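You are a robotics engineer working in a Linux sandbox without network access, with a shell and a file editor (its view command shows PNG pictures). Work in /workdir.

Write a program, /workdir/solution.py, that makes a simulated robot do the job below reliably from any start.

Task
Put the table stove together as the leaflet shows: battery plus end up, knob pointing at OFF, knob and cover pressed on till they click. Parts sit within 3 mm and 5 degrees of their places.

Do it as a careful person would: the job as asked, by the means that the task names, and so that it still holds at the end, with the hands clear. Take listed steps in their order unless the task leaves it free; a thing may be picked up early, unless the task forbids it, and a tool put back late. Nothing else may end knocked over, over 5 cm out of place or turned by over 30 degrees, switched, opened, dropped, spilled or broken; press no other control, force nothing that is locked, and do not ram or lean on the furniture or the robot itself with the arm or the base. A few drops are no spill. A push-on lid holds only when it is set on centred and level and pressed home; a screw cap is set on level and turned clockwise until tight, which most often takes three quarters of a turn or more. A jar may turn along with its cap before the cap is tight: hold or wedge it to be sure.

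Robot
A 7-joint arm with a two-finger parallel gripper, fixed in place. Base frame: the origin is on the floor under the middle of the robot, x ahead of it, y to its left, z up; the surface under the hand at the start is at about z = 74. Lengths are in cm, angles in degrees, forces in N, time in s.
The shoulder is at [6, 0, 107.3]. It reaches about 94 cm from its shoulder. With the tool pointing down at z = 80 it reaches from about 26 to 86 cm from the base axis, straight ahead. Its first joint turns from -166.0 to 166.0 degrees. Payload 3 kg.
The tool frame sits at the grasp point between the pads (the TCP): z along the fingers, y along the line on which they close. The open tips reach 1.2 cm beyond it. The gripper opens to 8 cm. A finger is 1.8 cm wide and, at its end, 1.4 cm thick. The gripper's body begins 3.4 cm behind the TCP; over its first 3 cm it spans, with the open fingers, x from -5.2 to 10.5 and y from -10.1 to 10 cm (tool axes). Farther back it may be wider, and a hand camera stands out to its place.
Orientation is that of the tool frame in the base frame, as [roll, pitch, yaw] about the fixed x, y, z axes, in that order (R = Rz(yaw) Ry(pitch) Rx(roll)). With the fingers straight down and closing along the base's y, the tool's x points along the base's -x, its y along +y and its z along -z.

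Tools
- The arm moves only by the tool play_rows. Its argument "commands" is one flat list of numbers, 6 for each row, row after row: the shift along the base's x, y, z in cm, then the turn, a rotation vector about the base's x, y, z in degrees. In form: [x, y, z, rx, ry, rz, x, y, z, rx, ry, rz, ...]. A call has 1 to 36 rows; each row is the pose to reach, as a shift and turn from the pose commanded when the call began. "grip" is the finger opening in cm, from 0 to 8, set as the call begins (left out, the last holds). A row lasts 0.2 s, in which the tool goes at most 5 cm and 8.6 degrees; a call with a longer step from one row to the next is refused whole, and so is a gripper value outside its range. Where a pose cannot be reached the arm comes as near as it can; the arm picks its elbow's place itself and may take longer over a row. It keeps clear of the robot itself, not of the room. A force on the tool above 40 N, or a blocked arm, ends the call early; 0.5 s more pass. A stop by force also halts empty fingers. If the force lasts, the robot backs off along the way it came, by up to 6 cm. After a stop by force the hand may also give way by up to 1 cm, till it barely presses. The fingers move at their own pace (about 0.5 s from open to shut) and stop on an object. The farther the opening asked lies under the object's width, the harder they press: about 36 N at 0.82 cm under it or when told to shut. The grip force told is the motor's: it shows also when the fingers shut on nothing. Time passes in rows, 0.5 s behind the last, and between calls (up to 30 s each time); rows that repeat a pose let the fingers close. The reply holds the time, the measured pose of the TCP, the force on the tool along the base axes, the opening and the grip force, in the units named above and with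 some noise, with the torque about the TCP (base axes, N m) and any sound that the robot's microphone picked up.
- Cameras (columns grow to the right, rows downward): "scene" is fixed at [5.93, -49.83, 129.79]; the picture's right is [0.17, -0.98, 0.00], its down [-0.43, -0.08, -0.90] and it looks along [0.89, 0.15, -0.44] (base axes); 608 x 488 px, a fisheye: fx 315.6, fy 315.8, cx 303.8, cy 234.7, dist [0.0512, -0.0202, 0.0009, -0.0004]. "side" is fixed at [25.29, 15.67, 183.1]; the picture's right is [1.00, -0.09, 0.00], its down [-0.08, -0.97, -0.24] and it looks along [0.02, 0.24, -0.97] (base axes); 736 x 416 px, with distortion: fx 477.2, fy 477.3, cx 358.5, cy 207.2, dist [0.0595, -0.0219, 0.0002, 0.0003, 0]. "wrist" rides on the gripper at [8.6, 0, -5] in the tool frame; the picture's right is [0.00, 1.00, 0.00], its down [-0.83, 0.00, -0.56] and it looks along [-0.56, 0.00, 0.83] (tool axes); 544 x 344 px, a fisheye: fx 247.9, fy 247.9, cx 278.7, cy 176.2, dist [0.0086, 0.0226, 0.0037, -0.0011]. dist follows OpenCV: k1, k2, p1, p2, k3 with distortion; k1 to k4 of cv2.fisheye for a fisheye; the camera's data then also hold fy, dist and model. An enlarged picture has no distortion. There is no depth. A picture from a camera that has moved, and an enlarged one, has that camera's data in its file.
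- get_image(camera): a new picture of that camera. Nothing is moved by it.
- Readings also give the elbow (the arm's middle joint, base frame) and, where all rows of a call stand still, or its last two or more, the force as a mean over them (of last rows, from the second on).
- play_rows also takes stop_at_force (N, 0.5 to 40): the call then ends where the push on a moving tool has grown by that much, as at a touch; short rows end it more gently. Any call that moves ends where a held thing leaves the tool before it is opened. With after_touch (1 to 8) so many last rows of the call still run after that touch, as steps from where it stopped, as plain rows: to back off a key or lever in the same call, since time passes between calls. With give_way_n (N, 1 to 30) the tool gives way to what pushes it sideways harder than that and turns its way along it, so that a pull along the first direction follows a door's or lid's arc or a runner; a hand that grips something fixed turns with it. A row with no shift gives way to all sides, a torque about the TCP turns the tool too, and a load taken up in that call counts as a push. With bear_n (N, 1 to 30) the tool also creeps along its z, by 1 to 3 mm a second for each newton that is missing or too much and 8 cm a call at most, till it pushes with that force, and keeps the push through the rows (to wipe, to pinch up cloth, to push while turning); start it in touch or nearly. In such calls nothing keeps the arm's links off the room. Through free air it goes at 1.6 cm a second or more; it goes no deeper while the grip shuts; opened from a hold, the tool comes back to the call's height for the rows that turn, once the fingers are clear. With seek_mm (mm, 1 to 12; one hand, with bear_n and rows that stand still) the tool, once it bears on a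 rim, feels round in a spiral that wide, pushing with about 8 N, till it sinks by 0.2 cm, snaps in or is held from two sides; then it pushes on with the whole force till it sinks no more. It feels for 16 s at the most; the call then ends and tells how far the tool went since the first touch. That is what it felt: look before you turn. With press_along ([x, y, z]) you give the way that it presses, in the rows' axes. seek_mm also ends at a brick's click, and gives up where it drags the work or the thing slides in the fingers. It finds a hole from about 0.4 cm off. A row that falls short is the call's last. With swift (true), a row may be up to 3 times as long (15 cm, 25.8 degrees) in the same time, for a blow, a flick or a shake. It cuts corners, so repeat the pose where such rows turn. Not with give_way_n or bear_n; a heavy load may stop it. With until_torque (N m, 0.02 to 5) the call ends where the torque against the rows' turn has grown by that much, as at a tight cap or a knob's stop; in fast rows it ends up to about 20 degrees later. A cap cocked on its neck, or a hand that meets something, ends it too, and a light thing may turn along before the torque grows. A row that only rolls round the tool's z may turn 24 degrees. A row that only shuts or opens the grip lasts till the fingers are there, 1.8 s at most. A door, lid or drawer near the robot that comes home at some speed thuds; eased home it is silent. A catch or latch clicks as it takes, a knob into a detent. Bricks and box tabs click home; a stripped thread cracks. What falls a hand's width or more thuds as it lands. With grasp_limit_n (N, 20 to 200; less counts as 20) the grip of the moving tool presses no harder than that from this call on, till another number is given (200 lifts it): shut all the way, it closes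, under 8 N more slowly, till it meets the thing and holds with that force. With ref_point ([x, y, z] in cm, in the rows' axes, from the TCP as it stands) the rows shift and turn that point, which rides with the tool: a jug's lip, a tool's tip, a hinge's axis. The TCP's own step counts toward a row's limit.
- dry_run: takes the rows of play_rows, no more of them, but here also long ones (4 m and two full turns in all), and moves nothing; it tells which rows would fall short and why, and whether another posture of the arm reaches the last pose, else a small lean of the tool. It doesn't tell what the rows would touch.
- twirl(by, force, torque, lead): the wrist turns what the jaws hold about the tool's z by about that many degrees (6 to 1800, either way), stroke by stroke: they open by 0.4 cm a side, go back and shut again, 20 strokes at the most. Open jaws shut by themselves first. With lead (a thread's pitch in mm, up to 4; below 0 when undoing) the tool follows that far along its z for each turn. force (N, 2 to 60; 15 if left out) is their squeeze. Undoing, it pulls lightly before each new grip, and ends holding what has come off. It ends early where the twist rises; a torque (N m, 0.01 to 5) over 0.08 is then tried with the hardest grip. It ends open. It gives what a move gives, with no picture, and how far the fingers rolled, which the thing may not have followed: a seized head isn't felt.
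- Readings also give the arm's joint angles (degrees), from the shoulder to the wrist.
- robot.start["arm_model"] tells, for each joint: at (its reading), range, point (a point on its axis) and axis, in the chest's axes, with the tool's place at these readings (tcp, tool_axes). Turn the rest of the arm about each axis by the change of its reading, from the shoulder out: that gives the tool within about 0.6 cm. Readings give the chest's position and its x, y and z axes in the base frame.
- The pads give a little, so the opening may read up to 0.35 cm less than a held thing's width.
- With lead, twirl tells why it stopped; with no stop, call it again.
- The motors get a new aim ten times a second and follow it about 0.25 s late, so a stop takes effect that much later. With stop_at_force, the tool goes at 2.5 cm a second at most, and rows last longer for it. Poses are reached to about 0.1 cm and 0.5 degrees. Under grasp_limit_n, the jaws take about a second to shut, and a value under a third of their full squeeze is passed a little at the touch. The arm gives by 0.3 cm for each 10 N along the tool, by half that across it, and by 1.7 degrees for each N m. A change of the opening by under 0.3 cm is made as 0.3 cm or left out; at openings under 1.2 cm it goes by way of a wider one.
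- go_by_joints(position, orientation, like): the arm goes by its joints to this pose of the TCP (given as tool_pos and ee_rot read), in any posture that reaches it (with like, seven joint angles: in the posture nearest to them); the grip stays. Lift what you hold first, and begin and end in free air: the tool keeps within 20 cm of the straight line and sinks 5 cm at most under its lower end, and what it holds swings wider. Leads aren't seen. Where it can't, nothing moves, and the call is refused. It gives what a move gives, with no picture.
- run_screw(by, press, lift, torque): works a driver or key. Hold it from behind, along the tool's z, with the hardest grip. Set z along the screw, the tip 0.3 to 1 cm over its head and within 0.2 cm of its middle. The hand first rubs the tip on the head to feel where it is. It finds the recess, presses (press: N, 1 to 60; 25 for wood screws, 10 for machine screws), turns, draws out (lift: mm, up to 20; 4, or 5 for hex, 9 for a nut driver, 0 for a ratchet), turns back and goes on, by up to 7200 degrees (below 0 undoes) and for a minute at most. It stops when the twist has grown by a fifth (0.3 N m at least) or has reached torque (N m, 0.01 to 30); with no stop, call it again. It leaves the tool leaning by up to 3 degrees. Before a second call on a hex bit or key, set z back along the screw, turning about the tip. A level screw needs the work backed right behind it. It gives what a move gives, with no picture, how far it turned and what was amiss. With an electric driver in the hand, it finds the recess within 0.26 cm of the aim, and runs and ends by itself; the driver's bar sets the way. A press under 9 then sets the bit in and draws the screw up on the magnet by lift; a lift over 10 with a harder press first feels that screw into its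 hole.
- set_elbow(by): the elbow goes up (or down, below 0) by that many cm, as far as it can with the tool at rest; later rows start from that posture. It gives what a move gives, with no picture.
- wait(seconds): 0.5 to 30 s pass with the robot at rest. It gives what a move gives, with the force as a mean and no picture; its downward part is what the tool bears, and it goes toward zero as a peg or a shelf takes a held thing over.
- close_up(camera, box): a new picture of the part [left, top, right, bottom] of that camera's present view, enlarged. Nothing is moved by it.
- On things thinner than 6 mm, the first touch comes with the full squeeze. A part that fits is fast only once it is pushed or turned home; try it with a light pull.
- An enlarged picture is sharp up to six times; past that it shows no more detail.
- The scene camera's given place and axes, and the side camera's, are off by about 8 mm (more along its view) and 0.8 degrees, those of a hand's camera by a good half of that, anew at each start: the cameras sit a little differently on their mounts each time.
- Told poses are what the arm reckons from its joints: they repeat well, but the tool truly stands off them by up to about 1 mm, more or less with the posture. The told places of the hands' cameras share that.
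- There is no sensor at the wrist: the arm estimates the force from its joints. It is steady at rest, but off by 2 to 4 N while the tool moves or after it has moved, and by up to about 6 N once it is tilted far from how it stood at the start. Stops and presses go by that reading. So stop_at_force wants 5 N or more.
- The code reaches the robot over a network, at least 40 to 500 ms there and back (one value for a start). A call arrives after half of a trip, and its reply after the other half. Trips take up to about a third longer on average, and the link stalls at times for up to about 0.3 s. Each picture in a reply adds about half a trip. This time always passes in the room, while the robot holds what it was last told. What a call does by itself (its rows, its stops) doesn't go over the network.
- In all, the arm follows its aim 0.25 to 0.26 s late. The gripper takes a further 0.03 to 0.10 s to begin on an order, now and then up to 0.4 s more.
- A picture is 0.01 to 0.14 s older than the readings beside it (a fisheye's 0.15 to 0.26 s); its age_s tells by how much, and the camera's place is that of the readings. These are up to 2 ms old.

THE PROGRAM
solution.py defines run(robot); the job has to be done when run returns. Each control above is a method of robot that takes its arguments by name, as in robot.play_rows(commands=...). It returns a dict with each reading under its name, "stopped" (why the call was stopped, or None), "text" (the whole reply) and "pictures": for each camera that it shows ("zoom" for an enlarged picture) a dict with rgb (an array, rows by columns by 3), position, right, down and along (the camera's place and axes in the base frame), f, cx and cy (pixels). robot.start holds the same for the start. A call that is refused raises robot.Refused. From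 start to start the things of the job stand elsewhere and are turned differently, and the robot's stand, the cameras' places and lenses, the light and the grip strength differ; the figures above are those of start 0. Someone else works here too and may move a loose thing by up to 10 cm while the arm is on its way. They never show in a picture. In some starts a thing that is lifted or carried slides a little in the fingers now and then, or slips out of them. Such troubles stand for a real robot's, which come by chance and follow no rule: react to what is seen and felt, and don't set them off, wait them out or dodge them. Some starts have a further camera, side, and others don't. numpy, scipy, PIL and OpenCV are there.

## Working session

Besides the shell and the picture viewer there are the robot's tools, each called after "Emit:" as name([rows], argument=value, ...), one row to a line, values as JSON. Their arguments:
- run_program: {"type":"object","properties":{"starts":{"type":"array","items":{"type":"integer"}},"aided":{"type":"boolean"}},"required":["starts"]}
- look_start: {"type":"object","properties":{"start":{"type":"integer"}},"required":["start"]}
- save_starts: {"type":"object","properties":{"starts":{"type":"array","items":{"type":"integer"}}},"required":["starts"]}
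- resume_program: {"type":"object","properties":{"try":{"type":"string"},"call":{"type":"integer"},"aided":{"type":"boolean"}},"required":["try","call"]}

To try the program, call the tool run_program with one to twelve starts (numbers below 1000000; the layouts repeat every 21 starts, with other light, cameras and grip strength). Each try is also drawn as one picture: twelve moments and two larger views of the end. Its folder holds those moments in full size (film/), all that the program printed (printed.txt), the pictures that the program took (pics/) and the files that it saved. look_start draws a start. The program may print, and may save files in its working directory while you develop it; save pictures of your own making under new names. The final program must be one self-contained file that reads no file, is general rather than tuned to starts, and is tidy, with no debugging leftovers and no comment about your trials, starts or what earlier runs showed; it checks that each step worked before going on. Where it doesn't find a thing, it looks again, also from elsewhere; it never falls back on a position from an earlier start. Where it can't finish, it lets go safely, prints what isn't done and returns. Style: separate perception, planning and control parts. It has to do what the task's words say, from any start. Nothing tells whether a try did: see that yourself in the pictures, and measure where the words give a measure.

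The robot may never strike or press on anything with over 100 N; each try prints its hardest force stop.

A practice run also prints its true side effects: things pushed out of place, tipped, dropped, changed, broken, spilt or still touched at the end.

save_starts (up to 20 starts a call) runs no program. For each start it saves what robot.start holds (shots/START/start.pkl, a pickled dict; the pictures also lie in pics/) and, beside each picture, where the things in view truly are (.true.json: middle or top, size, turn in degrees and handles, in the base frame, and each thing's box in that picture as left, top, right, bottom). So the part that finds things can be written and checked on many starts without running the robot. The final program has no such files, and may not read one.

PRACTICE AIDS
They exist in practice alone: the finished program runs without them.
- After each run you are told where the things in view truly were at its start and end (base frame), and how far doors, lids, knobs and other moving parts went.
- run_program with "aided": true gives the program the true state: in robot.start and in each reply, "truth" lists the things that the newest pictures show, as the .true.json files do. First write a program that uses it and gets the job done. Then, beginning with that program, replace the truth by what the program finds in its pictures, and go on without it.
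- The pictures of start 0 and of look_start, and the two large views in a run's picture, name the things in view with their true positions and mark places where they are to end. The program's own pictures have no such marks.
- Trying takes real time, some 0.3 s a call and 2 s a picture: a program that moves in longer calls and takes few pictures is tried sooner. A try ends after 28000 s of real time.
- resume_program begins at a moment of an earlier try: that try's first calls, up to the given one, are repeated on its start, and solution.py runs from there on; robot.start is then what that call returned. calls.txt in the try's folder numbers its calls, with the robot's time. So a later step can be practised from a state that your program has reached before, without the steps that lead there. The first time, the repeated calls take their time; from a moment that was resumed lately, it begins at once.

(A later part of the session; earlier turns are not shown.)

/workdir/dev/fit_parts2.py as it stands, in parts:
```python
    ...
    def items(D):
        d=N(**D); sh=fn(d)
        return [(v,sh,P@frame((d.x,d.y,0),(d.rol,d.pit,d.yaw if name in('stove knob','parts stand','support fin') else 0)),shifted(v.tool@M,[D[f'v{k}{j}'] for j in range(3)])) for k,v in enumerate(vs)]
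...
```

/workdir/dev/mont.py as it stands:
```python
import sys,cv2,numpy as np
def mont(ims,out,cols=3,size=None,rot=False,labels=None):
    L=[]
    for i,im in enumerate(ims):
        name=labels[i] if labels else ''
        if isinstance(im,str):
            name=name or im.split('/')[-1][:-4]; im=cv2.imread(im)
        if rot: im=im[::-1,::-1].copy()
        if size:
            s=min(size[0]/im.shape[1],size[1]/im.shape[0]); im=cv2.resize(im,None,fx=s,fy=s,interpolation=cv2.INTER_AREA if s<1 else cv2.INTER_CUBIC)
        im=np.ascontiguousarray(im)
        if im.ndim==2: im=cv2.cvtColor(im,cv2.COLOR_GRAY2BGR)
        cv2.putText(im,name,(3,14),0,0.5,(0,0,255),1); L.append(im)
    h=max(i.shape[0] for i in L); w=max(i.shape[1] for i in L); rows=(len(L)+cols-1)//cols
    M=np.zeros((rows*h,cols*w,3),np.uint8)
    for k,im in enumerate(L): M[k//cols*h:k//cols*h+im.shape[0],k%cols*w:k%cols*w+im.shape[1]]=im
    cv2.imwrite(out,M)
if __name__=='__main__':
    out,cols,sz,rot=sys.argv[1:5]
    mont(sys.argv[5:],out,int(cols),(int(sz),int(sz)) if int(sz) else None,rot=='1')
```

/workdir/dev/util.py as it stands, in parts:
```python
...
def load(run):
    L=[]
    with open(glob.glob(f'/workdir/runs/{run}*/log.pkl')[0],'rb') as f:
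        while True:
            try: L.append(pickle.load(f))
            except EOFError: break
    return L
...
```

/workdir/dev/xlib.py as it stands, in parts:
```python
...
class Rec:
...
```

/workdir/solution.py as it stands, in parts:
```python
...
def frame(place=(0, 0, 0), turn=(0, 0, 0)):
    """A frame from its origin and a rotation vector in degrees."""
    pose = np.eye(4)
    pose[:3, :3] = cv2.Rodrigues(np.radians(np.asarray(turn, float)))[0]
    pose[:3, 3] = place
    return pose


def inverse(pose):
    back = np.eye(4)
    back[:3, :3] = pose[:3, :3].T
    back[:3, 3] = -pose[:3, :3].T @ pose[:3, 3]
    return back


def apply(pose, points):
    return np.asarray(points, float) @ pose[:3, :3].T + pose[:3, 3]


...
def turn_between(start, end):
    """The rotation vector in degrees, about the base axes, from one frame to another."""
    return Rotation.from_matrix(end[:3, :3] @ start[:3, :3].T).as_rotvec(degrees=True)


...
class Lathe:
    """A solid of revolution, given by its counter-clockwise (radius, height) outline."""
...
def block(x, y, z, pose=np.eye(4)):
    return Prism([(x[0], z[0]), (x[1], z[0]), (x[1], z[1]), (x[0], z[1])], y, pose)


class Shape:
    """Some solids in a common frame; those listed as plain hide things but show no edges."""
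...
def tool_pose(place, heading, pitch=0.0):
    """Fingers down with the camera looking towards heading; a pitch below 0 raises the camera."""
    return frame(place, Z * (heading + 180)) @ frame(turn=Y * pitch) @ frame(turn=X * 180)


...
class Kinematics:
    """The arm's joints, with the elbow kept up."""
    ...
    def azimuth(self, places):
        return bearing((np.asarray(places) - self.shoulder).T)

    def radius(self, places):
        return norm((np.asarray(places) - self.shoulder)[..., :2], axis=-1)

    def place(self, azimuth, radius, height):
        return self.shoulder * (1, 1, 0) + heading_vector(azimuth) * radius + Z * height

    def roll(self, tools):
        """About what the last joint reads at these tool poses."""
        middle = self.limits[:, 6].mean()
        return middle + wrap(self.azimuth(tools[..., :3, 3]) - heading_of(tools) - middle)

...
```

View /workdir/tmp/a.png

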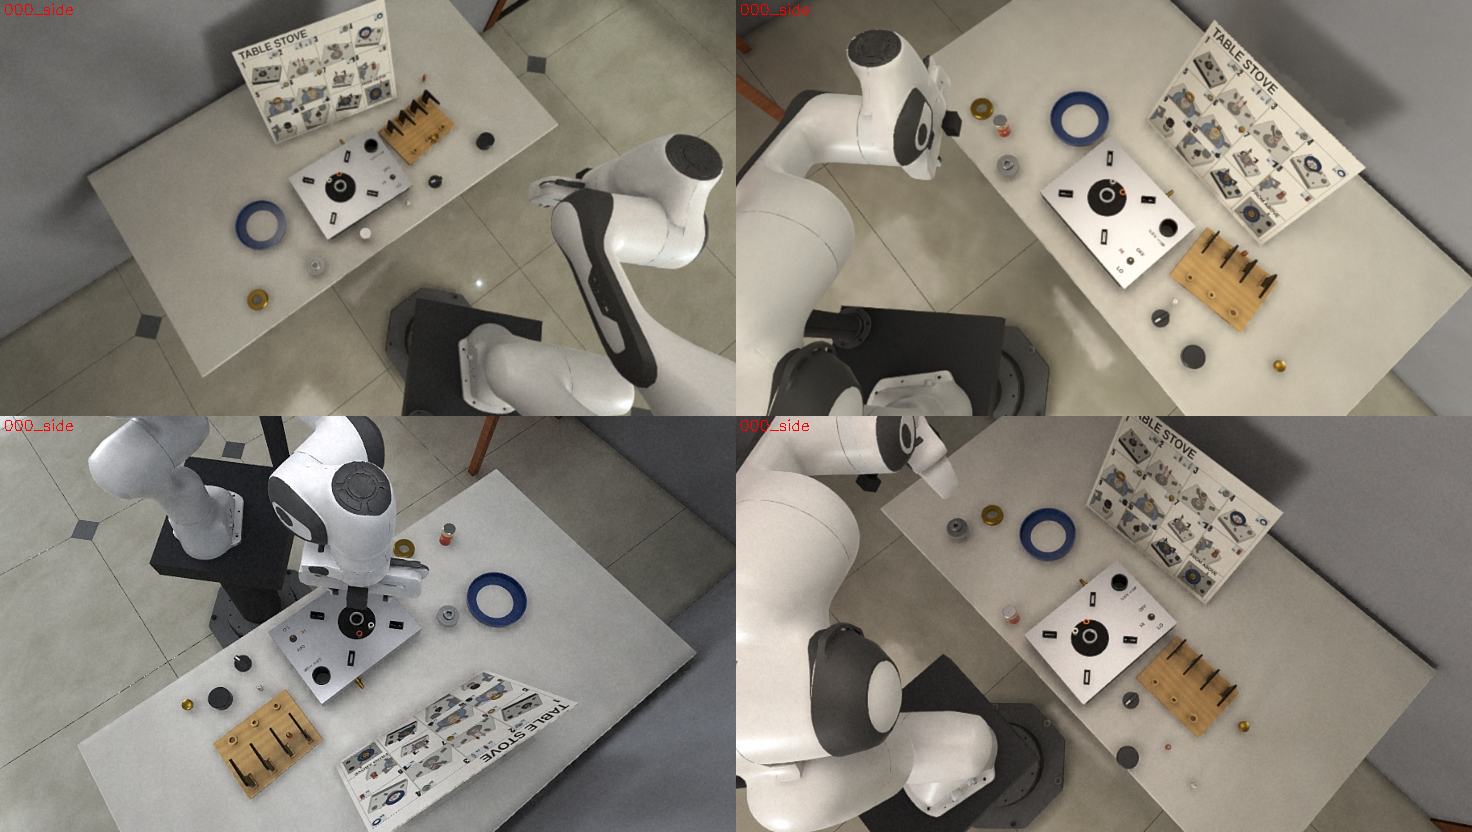

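```bash
cd /workdir && cat > dev/src/20_models.py <<'E'
# ======================================================================================
# The shapes of the things and of the hand
# ======================================================================================

TABLE = 74.0
PLATE = 5.0
BOARD = 1.0
SPARK_SOCKET, PROBE_SOCKET = (-1.763, 3.315, 0), (1.763, 3.315, 0)
WELL, STEM = (14.72, 5.81, 0), (14.72, -5.81, 0)
SLOTS = [frame(turn=Z * angle) @ frame(X * 9.62, Z * 180) for angle in (45, 135, 225, 315)]
HOLDERS = [frame((-4.815, y, BOARD)) for y in (-7.5, -2.5, 2.5, 7.5)]


def socket(outer, mouth, bore, floor, top, at=(0, 0, 0)):
    return Lathe([(bore, floor), (outer, floor), (outer, top), (mouth, top), (bore, top - mouth + bore)], at)


def slot(height, pose):
    return block((-1.66, 1.66), (-0.7, 0.7), (0, height), pose)


# The stove's frame lies on its plate under the burner, x towards the knob, y the way of OFF.
STOVE = Shape([
    block((-11.5, 18.5), (-11, 11), (-4.2, 0)),
    Lathe([(0, 0), (4.6, 0), (4.6, 0.15), (4.4, 0.4), (0, 0.4)]),
    socket(1.7, 1.33, 1.14, 0.4, 2.0),
    socket(0.68, 0.475, 0.345, 0.4, 1.8, SPARK_SOCKET),
    socket(0.68, 0.475, 0.345, 0.4, 1.8, PROBE_SOCKET),
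    Lathe([(1.72, 0), (2.1, 0), (2.1, 1.28), (2.026, 1.405), (1.856, 1.405), (1.72, 1.21)], WELL),
    Lathe([(0, 0), (0.9, 0), (0.9, 0.19), (0.3, 0.19), (0.3, 1.14), (0.2, 1.295), (0, 1.295)], STEM),
    *(slot(1.58, pose) for pose in SLOTS),
])
STAND = Shape([
    block((-7.5, 7.5), (-10, 10), (0, BOARD)),
    socket(0.876, 0.5, 0.36, BOARD, 2.26, (5.23, -6, 0)),
    socket(0.876, 0.5, 0.36, BOARD, 2.26, (5.23, 0, 0)),
    socket(1.1, 0.74, 0.6, BOARD, 1.85, (5.23, 6, 0)),
    *(slot(1.4, pose) for pose in HOLDERS),
])


def hand_boxes(opening):
    """Boxes round the hand as (x, y, z) ranges in the tool's frame, the two fingertips first."""
    half = opening / 2
    fingers = [((-0.9, 0.9), (half, half + 1.45), (-0.7, 1.2)), ((-1.1, 1.1), (half + 0.3, half + 2.65), (-3.4, -0.7))]
    return np.array([(x, sorted(np.multiply(y, side)), z) for x, y, z in fingers for side in (1, -1)] + [
        ((-2.1, 2.1), (-10.2, 10.2), (-5.0, -3.4)),
        ((-3.2, 3.2), (-11.5, 11.5), (-15, -5.0)),
        ((-5.3, 0), (-1.7, 1.7), (-9, -4.9)),
        ((7.2, 10.8), (-2.2, 2.2), (-9, -4.6)),
        ((0, 8), (-2.2, 2.2), (-11, -7)),
        ((-5, 5), (-5, 5), (-22, -10.5)),
    ])


@lru_cache(maxsize=64)
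def hand_shape(opening):
    return Shape([block(*(box + (-0.06, 0.06))) for box in hand_boxes(opening)[:5]])


E
cat > dev/src/70_arm.py <<'E'
# ======================================================================================
# Control: moving the arm and working the fingers
# ======================================================================================


def blend(start, end, share):
    pose = frame(turn=turn_between(start, end) * share) @ start
    pose[:3, 3] = start[:3, 3] + (end[:3, 3] - start[:3, 3]) * share
    return pose


def subdivided(poses, shift, turn):
    """The poses after the first, with more between them so that no step is longer than given."""
    steps = []
    for start, end in zip(poses, poses[1:]):
        count = int(max(norm(end[:3, 3] - start[:3, 3]) / shift, norm(turn_between(start, end)) / turn)) + 1
        steps += [blend(start, end, (i + 1) / count) for i in range(count)]
    return steps


class Arm:
    """Moves the tool through absolute poses and keeps the newest readings."""

    def __init__(self, robot):
        self.robot = robot
        self.note(robot.start)
        self.aim = self.tool

    def note(self, reply):
        self.tool = frame(reply["tool_pos"])
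        self.tool[:3, :3] = Rotation.from_euler("xyz", reply["ee_rot"], degrees=True).as_matrix()
        self.opening = reply["gripper_width"]
        self.force = np.array(reply["force"])
        self.reply = reply

    def play(self, poses, **options):
        """One call of rows. Returns why it was stopped, or None."""
        rows = [[*(pose[:3, 3] - self.aim[:3, 3]), *turn_between(self.aim, pose)] for pose in poses]
        self.note(self.robot.play_rows(commands=np.round(rows, 4).ravel().tolist(), **options))
        self.aim = self.tool if self.reply["stopped"] else poses[-1]
        return self.reply["stopped"]

    def follow(self, poses, pace=4.0, rest=0, **options):
        rows = subdivided([self.aim, *poses], pace, 7.5)
        rows += rows[-1:] * rest
        for first in range(0, len(rows), 22):
            stopped = self.play(rows[first:first + 22], **options)
            if stopped:
                return stopped
        return None


E
cat > dev/x_collect.py <<'E'
import sys; sys.path.insert(0,'/workdir/dev')
from xlib import Rec
M0=frame((8.6,0,-5)); M0[:3,:3]=Rotation.from_matrix([[0,-.8268,-.5625],[1,0,0],[0,-.5625,.8268]]).as_matrix()
def run(robot):
    robot=Rec(robot); K=Kinematics(robot.start); arm=Arm(robot); W=robot.start['pictures']['wrist']
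    import pickle; pickle.dump({k:v for k,v in robot.start.items() if k!='pictures'},open('start.pkl','wb'))
    T={(t['name'],tuple(t['centre'])):t for t in robot.start['truth']}
    def arc(goal):
        a,b=arm.aim,goal; P=[]
        pit=lambda p:np.degrees(np.arcsin(-p[2,0]))
        A=np.array([[K.azimuth(p[:3,3]),K.radius(p[:3,3]),p[2,3],K.roll(p),pit(p)] for p in (a,b)])
        n=int(max(abs(A[1]-A[0])/(4,3.5,3.5,6,6)))+1
        for v in np.linspace(A[0],A[1],n+1)[1:]: P.append(tool_pose(K.place(*v[:3]),v[0]-v[3],v[4]))
        s=arm.follow(P,rest=2)
        if s: print('stopped',s)
    def shot(box,tag):
        robot.tag=tag; r=robot.close_up(camera='wrist',box=[float(b) for b in box])
        for t in r.get('truth',[]): T[(t['name'],tuple(t['centre']))]=t
    def at(p,half,tag):
        c=apply(inverse(arm.tool@M0),p); r=np.hypot(*c[:2]); u=np.array([W['cx'],W['cy']])+W['f']*np.arctan2(r,c[2])*c[:2]/r; h=min(170,max(28,W['f']*np.arctan(half/norm(c))))
        u=np.clip(u,h,np.array([544,344])-h); shot([*(u-h),*(u+h)],tag)
    st=[t for t in T.values() if t['name']=='table stove'][0]; c=np.array(st['centre']); saz=K.azimuth(c); az0=K.azimuth(arm.tool[:3,3])
    arc(tool_pose(K.place(az0,36,112),az0))
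    shot([10,20,290,300],'left'); shot([264,20,544,300],'right'); shot([130,240,430,344],'fingers')
    stops=[a for a in az0+20*np.arange(-9,10) if abs(a-saz)<66]
    if az0>saz: stops=stops[::-1]
    for a in stops:
        arc(tool_pose(K.place(a,36,112),a))
        shot([118,0,438,320],'wide'); shot([185,0,372,187],'near'); shot([198,148,358,308],'far')
        for t in list(T.values()):
            if t['name'] not in('leaflet','support fin') and abs(K.azimuth(t['centre'])-a)<=10: at(t['centre'],norm(t['size'])/2+1,t['name'])
    for rel,pitch,d in((0,-10,32),(-80,15,27),(45,25,24),(80,0,27),(160,10,27)):
        p=tool_pose((0,0,0),saz+rel,pitch); cam=p@M0; p[:3,3]=c+Z*1.5-cam[:3,2]*d-cam[:3,3]
        arc(p); at(c+Z*1.5,17,'cal')
    shot([130,240,430,344],'fingers')
    arm.play([arm.aim]*3,grip=3.0); shot([200,215,358,344],'fingers')
    pickle.dump(list(T.values()),open('truth.pkl','wb'))
E
cat > dev/build.sh <<'E'
#!/bin/bash
# usage: build.sh [extra files]; concatenates the sources
cd /workdir; cat dev/src/*.py "$@" > solution.py; python -c "import ast;ast.parse(open('solution.py').read())" && wc -l solution.py
E
chmod +x dev/build.sh; dev/build.sh dev/x_collect.py; python - <<'E'
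exec(open('/workdir/solution.py').read())
for rel,pitch,d in((0,-10,32),(-80,15,27),(45,25,24),(80,0,27),(160,10,27)):
    p=tool_pose((0,0,0),rel,pitch); cam=p@M0; print((Z*79-cam[:3,2]*d-cam[:3,3]).round(1), np.degrees(np.arcsin(-p[2,0])), (Z*79-cam[:3,2]*d).round(1))
E
```

```text
605 solution.py
[ -5.5  -0.  101.8] -10.0 [-13.1  -0.  108.2]
[-1.9 10.7 94. ] 14.999999999999998 [-3.6 20.1 96.6]
[-7.6 -7.6 90.4] 25.0 [-14.6 -14.6  91.3]
[-1.1 -6.5 96.3] -0.0 [ -2.6 -15.  101.3]
[ 8.9 -3.2 94.9] 10.0 [17.7 -6.4 98.3]
```

Emit:
run_program(starts=[0], aided=true)

```text
start 0: the program ran to its end; ended at 47 s after 57 calls; force stops 0; side effects: none; picture: runs/010_start0/film.png
truly, at the start (base frame, cm): table stove middle [31.5, 39.6, 77.5], turned -52.0 degrees; igniter middle [40.1, 20.7, 76.2], turned 52.0 degrees; flame probe middle [63.6, 33.1, 76.4], turned -123.0 degrees; burner head middle [5.0, 50.9, 76.3], turned 6.0 degrees; flame ring middle [4.3, 68.2, 74.7], turned 175.0 degrees; centre cap middle [51.3, 7.6, 75.2], turned -39.0 degrees; drip pan middle [18.7, 63.3, 75.0], turned -43.0 degrees; support fin middle [54.7, 29.9, 78.7], turned 45.0 degrees; support fin middle [58.3, 26.3, 78.7], turned 45.0 degrees; support fin middle [61.8, 22.8, 78.7], turned 45.0 degrees; support fin middle [65.4, 19.3, 78.7], turned 45.0 degrees; battery middle [15.5, 83.0, 77.1], turned -170.0 degrees; battery cover middle [45.3, 18.4, 75.4], turned 140.0 degrees; stove knob middle [40.2, 13.5, 75.4], turned -111.0 degrees; parts stand middle [58.2, 22.7, 75.2], turned -45.0 degrees; leaflet middle [63.8, 57.0, 87.3], turned -49.0 degrees
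truly, at the end (base frame, cm): table stove middle [31.5, 39.6, 77.5], turned -52.0 degrees; igniter middle [40.1, 20.7, 76.2], turned 52.0 degrees; flame probe middle [63.6, 33.1, 76.4], turned -123.0 degrees; burner head middle [5.0, 50.9, 76.3], turned 6.0 degrees; flame ring middle [4.3, 68.2, 74.7], turned 175.0 degrees; centre cap middle [51.3, 7.6, 75.2], turned -39.0 degrees; drip pan middle [18.7, 63.3, 75.0], turned -43.0 degrees; support fin middle [54.7, 29.9, 78.7], turned 45.0 degrees; support fin middle [58.3, 26.3, 78.7], turned 45.0 degrees; support fin middle [61.8, 22.8, 78.7], turned 45.0 degrees; support fin middle [65.4, 19.3, 78.7], turned 45.0 degrees; battery middle [15.5, 83.0, 77.1], turned -170.0 degrees; battery cover middle [45.3, 18.4, 75.4], turned 140.0 degrees; stove knob middle [40.2, 13.5, 75.4], turned -111.0 degrees; leaflet middle [63.8, 57.0, 87.3], turned -49.0 degrees; parts stand middle [58.2, 22.7, 75.2], turned -45.0 degrees
```

```bash
cd /workdir && python - <<'E'
import sys; sys.path.insert(0,'dev')
from util import *
L=[e for e in load('010') if 'pic' in e]
print([(e['tag'],round(e['pic']['f'])) for e in L])
mont([e['pic']['file'] for t in('far','near','wide') for e in L if e['tag']==t][::-1],'tmp/a.png',6,(300,300),rot=True)
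E
```

```text
[('left', 127), ('right', 127), ('fingers', 332), ('wide', 298), ('near', 572), ('far', 738), ('centre cap', 2029), ('wide', 298), ('near', 572), ('far', 738), ('igniter', 2029), ('flame probe', 2029), ('battery cover', 2029), ('stove knob', 2029), ('parts stand', 1002), ('wide', 298), ('near', 572), ('far', 738), ('wide', 298), ('near', 572), ('far', 738), ('table stove', 511), ('wide', 298), ('near', 572), ('far', 738), ('burner head', 2029), ('flame ring', 2029), ('drip pan', 1261), ('battery', 2029), ('wide', 298), ('near', 572), ('far', 738), ('wide', 298), ('near', 572), ('far', 738), ('cal', 434), ('cal', 349), ('cal', 293), ('cal', 370), ('cal', 411), ('fingers', 332), ('fingers', 700)]
```

View /workdir/tmp/a.png

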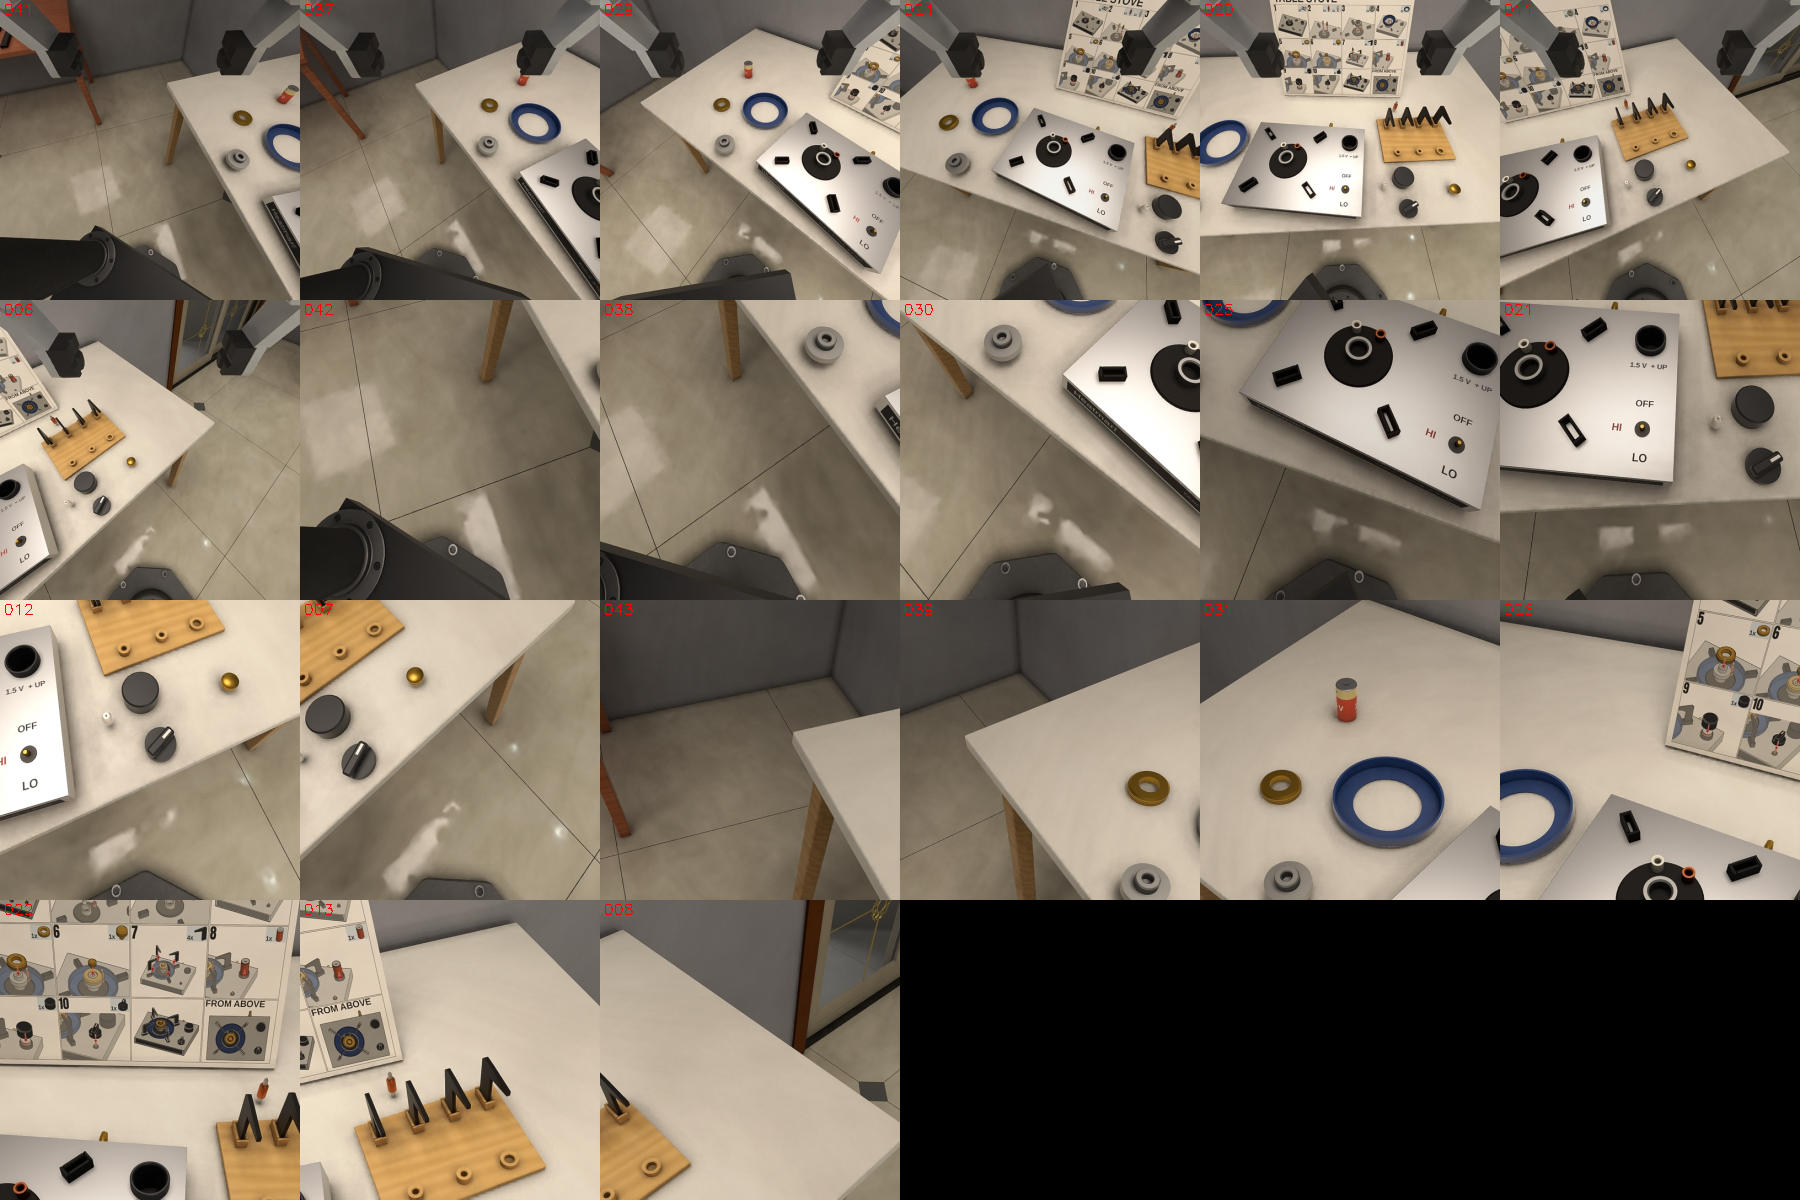

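Emit:
run_program(starts=[22,23,24,25,26,27,28,29,30,31], aided=true)

```text
start 22: the program ran to its end; ended at 54 s after 57 calls; force stops 0; side effects: none; picture: runs/011_start22/film.png
truly, at the start (base frame, cm): table stove middle [48.5, 54.1, 77.5], turned -46.0 degrees; igniter middle [70.2, 49.9, 76.2], turned 173.0 degrees; flame probe middle [73.6, 17.7, 76.4], turned 160.0 degrees; burner head middle [40.2, 37.6, 76.3], turned 137.0 degrees; flame ring middle [16.0, 85.2, 74.7], turned -103.0 degrees; centre cap middle [51.1, 28.5, 75.2], turned 14.0 degrees; drip pan middle [25.4, 73.8, 75.0], turned -126.0 degrees; support fin middle [68.3, 41.5, 78.7], turned 44.0 degrees; support fin middle [71.8, 37.9, 78.7], turned 44.0 degrees; support fin middle [75.2, 34.3, 78.7], turned 44.0 degrees; support fin middle [78.7, 30.7, 78.7], turned 44.0 degrees; battery middle [8.1, 65.5, 77.1], turned -64.0 degrees; battery cover middle [64.7, 13.3, 75.4], turned 84.0 degrees; stove knob middle [54.1, 23.3, 75.4], turned -61.0 degrees
truly, at the end (base frame, cm): table stove middle [48.5, 54.1, 77.5], turned -46.0 degrees; igniter middle [70.2, 49.9, 76.2], turned 173.0 degrees; flame probe middle [73.6, 17.7, 76.4], turned 160.0 degrees; burner head middle [40.2, 37.6, 76.3], turned 137.0 degrees; flame ring middle [16.0, 85.2, 74.7], turned -103.0 degrees; centre cap middle [51.1, 28.5, 75.2], turned 14.0 degrees; drip pan middle [25.4, 73.8, 75.0], turned -126.0 degrees; support fin middle [68.3, 41.5, 78.7], turned 44.0 degrees; support fin middle [71.8, 37.9, 78.7], turned 44.0 degrees; support fin middle [75.2, 34.3, 78.7], turned 44.0 degrees; support fin middle [78.7, 30.7, 78.7], turned 44.0 degrees; battery middle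 [8.1, 65.5, 77.1], turned -64.0 degrees; battery cover middle [64.7, 13.3, 75.4], turned 84.0 degrees; stove knob middle [54.1, 23.3, 75.4], turned -61.0 degrees; leaflet middle [66.9, 76.8, 87.3], turned -38.0 degrees; parts stand middle [71.5, 34.2, 75.2], turned -46.0 degrees

start 23: the program ran to its end; ended at 49 s after 53 calls; force stops 0; side effects: none; picture: runs/011_start23/film.png
truly, at the start (base frame, cm): table stove middle [38.0, 38.0, 77.5], turned -45.0 degrees; igniter middle [48.2, 12.6, 76.2], turned -118.0 degrees; flame probe middle [55.0, 44.0, 76.4], turned -125.0 degrees; burner head middle [14.8, 47.8, 76.3], turned 19.0 degrees; flame ring middle [3.9, 54.4, 74.7], turned 163.0 degrees; centre cap middle [73.7, 13.4, 75.2], turned 55.0 degrees; drip pan middle [24.7, 59.2, 75.0], turned -45.0 degrees; support fin middle [57.4, 26.9, 78.7], turned 44.0 degrees; support fin middle [60.9, 23.3, 78.7], turned 44.0 degrees; support fin middle [64.3, 19.8, 78.7], turned 44.0 degrees; support fin middle [67.8, 16.2, 78.7], turned 44.0 degrees; battery middle [22.0, 73.9, 77.1], turned -98.0 degrees; battery cover middle [54.7, 8.7, 75.4], turned -141.0 degrees; stove knob middle [43.5, 16.1, 75.4], turned -2.0 degrees; parts stand middle [60.7, 19.7, 75.2], turned -46.0 degrees
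truly, at the end (base frame, cm): table stove middle [38.0, 38.0, 77.5], turned -45.0 degrees; igniter middle [48.2, 12.6, 76.2], turned -118.0 degrees; flame probe middle [55.0, 44.0, 76.4], turned -125.0 degrees; burner head middle [14.8, 47.8, 76.3], turned 19.0 degrees; flame ring middle [3.9, 54.4, 74.7], turned 163.0 degrees; centre cap middle [73.7, 13.4, 75.2], turned 55.0 degrees; drip pan middle [24.7, 59.2, 75.0], turned -45.0 degrees; support fin middle [57.4, 26.9, 78.7], turned 44.0 degrees; support fin middle [60.9, 23.3, 78.7], turned 44.0 degrees; support fin middle [64.3, 19.8, 78.7], turned 44.0 degrees; support fin middle [67.8, 16.2, 78.7], turned 44.0 degrees; battery middle [22.0, 73.9, 77.1], turned -98.0 degrees; battery cover middle [54.7, 8.7, 75.4], turned -141.0 degrees; stove knob middle [43.5, 16.1, 75.4], turned -2.0 degrees; leaflet middle [64.7, 56.5, 87.3], turned -53.0 degrees; parts stand middle [60.7, 19.7, 75.2], turned -46.0 degrees

start 24: the program ran to its end; ended at 47 s after 57 calls; force stops 0; side effects: none; picture: runs/011_start24/film.png
truly, at the start (base frame, cm): table stove middle [37.8, 38.4, 77.5], turned -52.0 degrees; igniter middle [62.4, 14.3, 77.2], turned -31.0 degrees; flame probe middle [50.3, 6.2, 76.4], turned -41.0 degrees; burner head middle [15.9, 46.0, 76.3], turned -41.0 degrees; flame ring middle [9.3, 51.2, 74.7], turned 116.0 degrees; centre cap middle [68.7, 32.4, 75.2], turned -122.0 degrees; drip pan middle [17.7, 65.0, 75.0], turned 152.0 degrees; support fin middle [57.2, 28.1, 78.7], turned 45.0 degrees; support fin middle [60.7, 24.6, 78.7], turned 45.0 degrees; support fin middle [64.3, 21.1, 78.7], turned 45.0 degrees; support fin middle [67.8, 17.5, 78.7],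 turned 45.0 degrees; battery middle [1.6, 69.5, 77.1], turned -173.0 degrees; battery cover middle [55.3, 4.2, 75.4], turned 131.0 degrees; stove knob middle [51.5, 13.0, 75.4], turned 119.0 degrees; leaflet middle [57.6, 57.8, 87.3], turned -46.0 degrees
truly, at the end (base frame, cm): table stove middle [37.8, 38.4, 77.5], turned -52.0 degrees; igniter middle [62.4, 14.3, 77.2], turned -31.0 degrees; flame probe middle [50.3, 6.2, 76.4], turned -41.0 degrees; burner head middle [15.9, 46.0, 76.3], turned -41.0 degrees; flame ring middle [9.3, 51.2, 74.7], turned 116.0 degrees; centre cap middle [68.7, 32.4, 75.2], turned -122.0 degrees; drip pan middle [17.7, 65.0, 75.0], turned 152.0 degrees; support fin middle [57.2, 28.1, 78.7], turned 45.0 degrees; support fin middle [60.7, 24.6, 78.7], turned 45.0 degrees; support fin middle [64.3, 21.1, 78.7], turned 45.0 degrees; support fin middle [67.8, 17.5, 78.7], turned 45.0 degrees; battery middle [1.6, 69.5, 77.1], turned -173.0 degrees; battery cover middle [55.3, 4.2, 75.4], turned 131.0 degrees; stove knob middle [51.5, 13.0, 75.4], turned 119.0 degrees; leaflet middle [57.6, 57.8, 87.3], turned -46.0 degrees; parts stand middle [60.6, 20.9, 75.2], turned -45.0 degrees

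start 25: the program ran to its end; ended at 79 s after 57 calls; force stops 0; side effects: none; picture: runs/011_start25/film.png
truly, at the start (base frame, cm): table stove middle [38.5, 36.9, 77.5], turned -45.0 degrees; igniter middle [47.7, 4.9, 76.2], turned -174.0 degrees; flame probe middle [64.5, 5.7, 76.4], turned 19.0 degrees; burner head middle [15.0, 41.5, 76.3], turned 121.0 degrees; flame ring middle [7.2, 53.0, 74.7], turned 117.0 degrees; centre cap middle [70.9, 10.1, 75.2], turned -60.0 degrees; drip pan middle [20.5, 63.5, 75.0], turned 25.0 degrees; support fin middle [56.0, 27.3, 78.7], turned 45.0 degrees; support fin middle [59.5, 23.7, 78.7], turned 45.0 degrees; support fin middle [63.0, 20.1, 78.7], turned 45.0 degrees; support fin middle [66.5, 16.6, 78.7], turned 45.0 degrees; battery middle [-0.2, 63.5, 77.1], turned 108.0 degrees; battery cover middle [55.1, 2.2, 75.4], turned 162.0 degrees; stove knob middle [48.4, 11.4, 75.4], turned -167.0 degrees; parts stand middle [59.3, 20.0, 75.2], turned -45.0 degrees
truly, at the end (base frame, cm): table stove middle [38.5, 36.9, 77.5], turned -45.0 degrees; igniter middle [47.7, 4.9, 76.2], turned -174.0 degrees; flame probe middle [64.5, 5.7, 76.4], turned 19.0 degrees; burner head middle [15.0, 41.5, 76.3], turned 121.0 degrees; flame ring middle [7.2, 53.0, 74.7], turned 117.0 degrees; centre cap middle [70.9, 10.1, 75.2], turned -60.0 degrees; drip pan middle [20.5, 63.5, 75.0], turned 25.0 degrees; support fin middle [56.0, 27.3, 78.7], turned 45.0 degrees; support fin middle [59.5, 23.7, 78.7], turned 45.0 degrees; support fin middle [63.0, 20.1, 78.7], turned 45.0 degrees; support fin middle [66.5, 16.6, 78.7], turned 45.0 degrees; battery middle [-0.2, 63.5, 77.1], turned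 108.0 degrees; battery cover middle [55.1, 2.2, 75.4], turned 162.0 degrees; stove knob middle [48.4, 11.4, 75.4], turned -167.0 degrees; leaflet middle [55.6, 66.0, 87.3], turned -28.0 degrees; parts stand middle [59.3, 20.0, 75.2], turned -45.0 degrees

start 26: the program ran to its end; ended at 48 s after 57 calls; force stops 0; side effects: none; picture: runs/011_start26/film.png
truly, at the start (base frame, cm): table stove middle [46.9, 48.0, 77.5], turned -47.0 degrees; igniter middle [43.2, 29.2, 76.2], turned 3.0 degrees; flame probe middle [85.1, 29.9, 76.4], turned -88.0 degrees; burner head middle [20.1, 52.7, 76.3], turned -59.0 degrees; flame ring middle [8.0, 67.2, 74.7], turned -97.0 degrees; centre cap middle [65.3, 24.0, 76.2], turned -2.0 degrees; drip pan middle [29.1, 71.2, 75.0], turned 18.0 degrees; support fin middle [63.9, 36.5, 78.7], turned 52.0 degrees; support fin middle [67.8, 33.4, 78.7], turned 52.0 degrees; support fin middle [71.7, 30.3, 78.7], turned 52.0 degrees; support fin middle [75.6, 27.2, 78.7], turned 52.0 degrees; battery middle [31.3, 40.1, 77.1], turned -163.0 degrees; battery cover middle [67.2, 8.2, 75.4], turned -31.0 degrees; stove knob middle [51.6, 21.7, 75.4], turned 34.0 degrees; parts stand middle [68.1, 29.7, 75.2], turned -38.0 degrees
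truly, at the end (base frame, cm): table stove middle [46.9, 48.0, 77.5], turned -47.0 degrees; igniter middle [43.2, 29.2, 76.2], turned 3.0 degrees; flame probe middle [85.1, 29.9, 76.4], turned -88.0 degrees; burner head middle [20.1, 52.7, 76.3], turned -59.0 degrees; flame ring middle [8.0, 67.2, 74.7], turned -97.0 degrees; centre cap middle [65.3, 24.0, 76.2], turned -2.0 degrees; drip pan middle [29.1, 71.2, 75.0], turned 18.0 degrees; support fin middle [63.9, 36.5, 78.7], turned 52.0 degrees; support fin middle [67.8, 33.4, 78.7], turned 52.0 degrees; support fin middle [71.7, 30.3, 78.7], turned 52.0 degrees; support fin middle [75.6, 27.2, 78.7], turned 52.0 degrees; battery middle [31.3, 40.1, 77.1], turned -163.0 degrees; battery cover middle [67.2, 8.2, 75.4], turned -31.0 degrees; stove knob middle [51.6, 21.7, 75.4], turned 34.0 degrees; leaflet middle [74.6, 60.4, 87.3], turned -57.0 degrees; parts stand middle [68.1, 29.7, 75.2], turned -38.0 degrees

start 27: the program ran to its end; ended at 59 s after 56 calls; force stops 0; side effects: none; picture: runs/011_start27/film.png
truly, at the start (base frame, cm): table stove middle [41.6, 42.7, 77.5], turned -47.0 degrees; igniter middle [42.3, 19.3, 76.2], turned -123.0 degrees; flame probe middle [70.1, 9.9, 76.4], turned 58.0 degrees; burner head middle [22.9, 56.3, 76.3], turned 2.0 degrees; flame ring middle [12.0, 63.0, 74.7], turned -118.0 degrees; centre cap middle [65.0, 41.4, 75.2], turned -50.0 degrees; drip pan middle [29.7, 71.1, 75.0], turned -38.0 degrees; support fin middle [61.7, 31.3, 78.7], turned 45.0 degrees; support fin middle [65.2, 27.7, 78.7], turned 45.0 degrees; support fin middle [68.7, 24.2, 78.7], turned 45.0 degrees; support fin middle [72.3, 20.6, 78.7], turned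 45.0 degrees; battery middle [10.0, 75.4, 77.1], turned 107.0 degrees; battery cover middle [58.6, 3.7, 75.4], turned 136.0 degrees; stove knob middle [51.3, 13.9, 75.4], turned 145.0 degrees
truly, at the end (base frame, cm): table stove middle [41.6, 42.7, 77.5], turned -47.0 degrees; igniter middle [42.3, 19.3, 76.2], turned -123.0 degrees; flame probe middle [70.1, 9.9, 76.4], turned 58.0 degrees; burner head middle [22.9, 56.3, 76.3], turned 2.0 degrees; flame ring middle [12.0, 63.0, 74.7], turned -118.0 degrees; centre cap middle [65.0, 41.4, 75.2], turned -50.0 degrees; drip pan middle [29.7, 71.1, 75.0], turned -38.0 degrees; support fin middle [61.7, 31.3, 78.7], turned 45.0 degrees; support fin middle [65.2, 27.7, 78.7], turned 45.0 degrees; support fin middle [68.7, 24.2, 78.7], turned 45.0 degrees; support fin middle [72.3, 20.6, 78.7], turned 45.0 degrees; battery middle [10.0, 75.4, 77.1], turned 107.0 degrees; battery cover middle [58.6, 3.7, 75.4], turned 136.0 degrees; stove knob middle [51.3, 13.9, 75.4], turned 145.0 degrees; leaflet middle [70.3, 58.4, 87.3], turned -54.0 degrees; parts stand middle [65.1, 24.0, 75.2], turned -45.0 degrees

start 28: the program ran to its end; ended at 49 s after 57 calls; force stops 0; side effects: none; picture: runs/011_start28/film.png
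truly, at the start (base frame, cm): table stove middle [47.8, -0.6, 77.5], turned -3.0 degrees; igniter middle [37.9, -41.6, 76.2], turned -152.0 degrees; flame probe middle [39.7, -32.1, 76.4], turned -164.0 degrees; burner head middle [40.3, 44.1, 76.3], turned 111.0 degrees; flame ring middle [49.9, 42.2, 74.7], turned -53.0 degrees; centre cap middle [55.7, -41.2, 75.2], turned -48.0 degrees; drip pan middle [56.6, 27.3, 75.0], turned -101.0 degrees; support fin middle [56.3, -18.2, 78.7], turned 1.0 degrees; support fin middle [56.4, -23.1, 78.7], turned 1.0 degrees; support fin middle [56.5, -28.1, 78.7], turned 1.0 degrees; support fin middle [56.6, -33.1, 78.7], turned 1.0 degrees; battery middle [34.8, 16.5, 77.1], turned -30.0 degrees; battery cover middle [31.4, -27.3, 75.4], turned 138.0 degrees; stove knob middle [41.3, -18.8, 75.4], turned 87.0 degrees; leaflet middle [80.9, 6.4, 87.3], turned -87.0 degrees; parts stand middle [53.8, -25.7, 75.2], turned -89.0 degrees
truly, at the end (base frame, cm): table stove middle [47.8, -0.6, 77.5], turned -3.0 degrees; igniter middle [37.9, -41.6, 76.2], turned -152.0 degrees; flame probe middle [39.7, -32.1, 76.4], turned -164.0 degrees; burner head middle [40.3, 44.1, 76.3], turned 111.0 degrees; flame ring middle [49.9, 42.2, 74.7], turned -53.0 degrees; centre cap middle [55.7, -41.2, 75.2], turned -48.0 degrees; drip pan middle [56.6, 27.3, 75.0], turned -101.0 degrees; support fin middle [56.3, -18.2, 78.7], turned 1.0 degrees; support fin middle [56.4, -23.1, 78.7], turned 1.0 degrees; support fin middle [56.5, -28.1, 78.7], turned 1.0 degrees; support fin middle [56.6, -33.1, 78.7], turned 1.0 degrees; battery middle [34.8, 16.5, 77.1], turned -30.0 degrees; battery cover middle [31.4, -27.3, 75.4], turned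 138.0 degrees; stove knob middle [41.3, -18.8, 75.4], turned 87.0 degrees; leaflet middle [80.9, 6.4, 87.3], turned -87.0 degrees; parts stand middle [53.8, -25.7, 75.2], turned -89.0 degrees

start 29: the program ran to its end; ended at 52 s after 57 calls; force stops 0; side effects: none; picture: runs/011_start29/film.png
truly, at the start (base frame, cm): table stove middle [53.0, 8.3, 77.5], turned -93.0 degrees; igniter middle [63.7, -19.6, 76.2], turned 63.0 degrees; flame probe middle [33.6, -29.5, 76.4], turned -97.0 degrees; burner head middle [47.0, 52.8, 76.3], turned -61.0 degrees; flame ring middle [59.2, 39.8, 74.7], turned 94.0 degrees; centre cap middle [41.3, -10.3, 75.2], turned 179.0 degrees; drip pan middle [44.6, 36.4, 75.0], turned 99.0 degrees; support fin middle [55.7, -11.5, 78.7], turned 0.0 degrees; support fin middle [55.7, -16.5, 78.7], turned 0.0 degrees; support fin middle [55.7, -21.5, 78.7], turned 0.0 degrees; support fin middle [55.7, -26.5, 78.7], turned 0.0 degrees; battery middle [64.6, 31.4, 77.1], turned -86.0 degrees; battery cover middle [39.1, -25.7, 75.4], turned 12.0 degrees; stove knob middle [33.9, -18.2, 75.4], turned 29.0 degrees
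truly, at the end (base frame, cm): table stove middle [53.0, 8.3, 77.5], turned -93.0 degrees; igniter middle [63.7, -19.6, 76.2], turned 63.0 degrees; flame probe middle [33.6, -29.5, 76.4], turned -97.0 degrees; burner head middle [47.0, 52.8, 76.3], turned -61.0 degrees; flame ring middle [59.2, 39.8, 74.7], turned 94.0 degrees; centre cap middle [41.3, -10.3, 75.2], turned 179.0 degrees; drip pan middle [44.6, 36.4, 75.0], turned 99.0 degrees; support fin middle [55.7, -11.5, 78.7], turned 0.0 degrees; support fin middle [55.7, -16.5, 78.7], turned 0.0 degrees; support fin middle [55.7, -21.5, 78.7], turned 0.0 degrees; support fin middle [55.7, -26.5, 78.7], turned 0.0 degrees; battery middle [64.6, 31.4, 77.1], turned -86.0 degrees; battery cover middle [39.1, -25.7, 75.4], turned 12.0 degrees; stove knob middle [33.9, -18.2, 75.4], turned 29.0 degrees; leaflet middle [81.0, 5.0, 87.3], turned -80.0 degrees; parts stand middle [53.0, -19.0, 75.2], turned -90.0 degrees

start 30: the program ran to its end; ended at 45 s after 53 calls; force stops 0; side effects: none; picture: runs/011_start30/film.png
truly, at the start (base frame, cm): table stove middle [30.0, 42.7, 77.5], turned -44.0 degrees; igniter middle [45.4, 24.0, 76.2], turned -27.0 degrees; flame probe middle [55.2, 33.2, 77.4], turned -46.0 degrees; burner head middle [21.1, 66.4, 76.3], turned 66.0 degrees; flame ring middle [2.3, 53.6, 74.7], turned 85.0 degrees; centre cap middle [51.4, 8.2, 75.2], turned -118.0 degrees; drip pan middle [14.1, 78.4, 75.0], turned 38.0 degrees; support fin middle [53.2, 35.4, 78.7], turned 47.0 degrees; support fin middle [56.9, 32.0, 78.7], turned 47.0 degrees; support fin middle [60.6, 28.6, 78.7], turned 47.0 degrees; support fin middle [64.2, 25.2, 78.7], turned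 47.0 degrees; battery middle [-2.2, 64.5, 77.1], turned 88.0 degrees; battery cover middle [49.0, 15.2, 75.4], turned 39.0 degrees; stove knob middle [39.8, 18.1, 75.4], turned 151.0 degrees; parts stand middle [56.9, 28.3, 75.2], turned -43.0 degrees
truly, at the end (base frame, cm): table stove middle [30.0, 42.7, 77.5], turned -44.0 degrees; igniter middle [45.4, 24.0, 76.2], turned -27.0 degrees; flame probe middle [55.2, 33.2, 77.4], turned -46.0 degrees; burner head middle [21.1, 66.4, 76.3], turned 66.0 degrees; flame ring middle [2.3, 53.6, 74.7], turned 85.0 degrees; centre cap middle [51.4, 8.2, 75.2], turned -118.0 degrees; drip pan middle [14.1, 78.4, 75.0], turned 38.0 degrees; support fin middle [53.2, 35.4, 78.7], turned 47.0 degrees; support fin middle [56.9, 32.0, 78.7], turned 47.0 degrees; support fin middle [60.6, 28.6, 78.7], turned 47.0 degrees; support fin middle [64.2, 25.2, 78.7], turned 47.0 degrees; battery middle [-2.2, 64.5, 77.1], turned 88.0 degrees; battery cover middle [49.0, 15.2, 75.4], turned 39.0 degrees; stove knob middle [39.8, 18.1, 75.4], turned 151.0 degrees; leaflet middle [53.7, 66.4, 87.3], turned -50.0 degrees; parts stand middle [56.9, 28.3, 75.2], turned -43.0 degrees

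start 31: the program ran to its end; ended at 61 s after 52 calls; force stops 0; side effects: none; picture: runs/011_start31/film.png
truly, at the start (base frame, cm): table stove middle [38.0, 38.0, 77.5], turned -45.0 degrees; igniter middle [40.1, 14.5, 76.2], turned 56.0 degrees; flame probe middle [47.4, 19.1, 76.4], turned -148.0 degrees; burner head middle [11.9, 43.7, 76.3], turned 78.0 degrees; flame ring middle [18.0, 50.9, 74.7], turned 109.0 degrees; centre cap middle [58.6, 23.7, 76.2], turned 22.0 degrees; drip pan middle [20.1, 71.1, 75.0], turned 129.0 degrees; support fin middle [61.9, 29.6, 78.7], turned 42.0 degrees; support fin middle [65.3, 25.9, 78.7], turned 42.0 degrees; support fin middle [68.6, 22.2, 78.7], turned 42.0 degrees; support fin middle [72.0, 18.5, 78.7], turned 42.0 degrees; battery middle [25.8, 58.5, 77.1], turned 117.0 degrees; battery cover middle [61.0, 7.8, 75.4], turned 46.0 degrees; stove knob middle [34.9, 16.9, 75.4], turned 102.0 degrees; leaflet middle [62.1, 59.7, 87.3], turned -44.0 degrees
truly, at the end (base frame, cm): table stove middle [38.0, 38.0, 77.5], turned -45.0 degrees; igniter middle [40.1, 14.5, 76.2], turned 56.0 degrees; flame probe middle [47.4, 19.1, 76.4], turned -148.0 degrees; burner head middle [11.9, 43.7, 76.3], turned 78.0 degrees; flame ring middle [18.0, 50.9, 74.7], turned 109.0 degrees; centre cap middle [58.6, 23.7, 76.2], turned 22.0 degrees; drip pan middle [20.1, 71.1, 75.0], turned 129.0 degrees; support fin middle [61.9, 29.6, 78.7], turned 42.0 degrees; support fin middle [65.3, 25.9, 78.7], turned 42.0 degrees; support fin middle [68.6, 22.2, 78.7], turned 42.0 degrees; support fin middle [72.0, 18.5, 78.7], turned 42.0 degrees; battery middle [25.8, 58.5, 77.1], turned 117.0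 degrees; battery cover middle [61.0, 7.8, 75.4], turned 46.0 degrees; stove knob middle [34.9, 16.9, 75.4], turned 102.0 degrees; leaflet middle [62.1, 59.7, 87.3], turned -44.0 degrees; parts stand middle [65.0, 22.2, 75.2], turned -48.0 degrees
```

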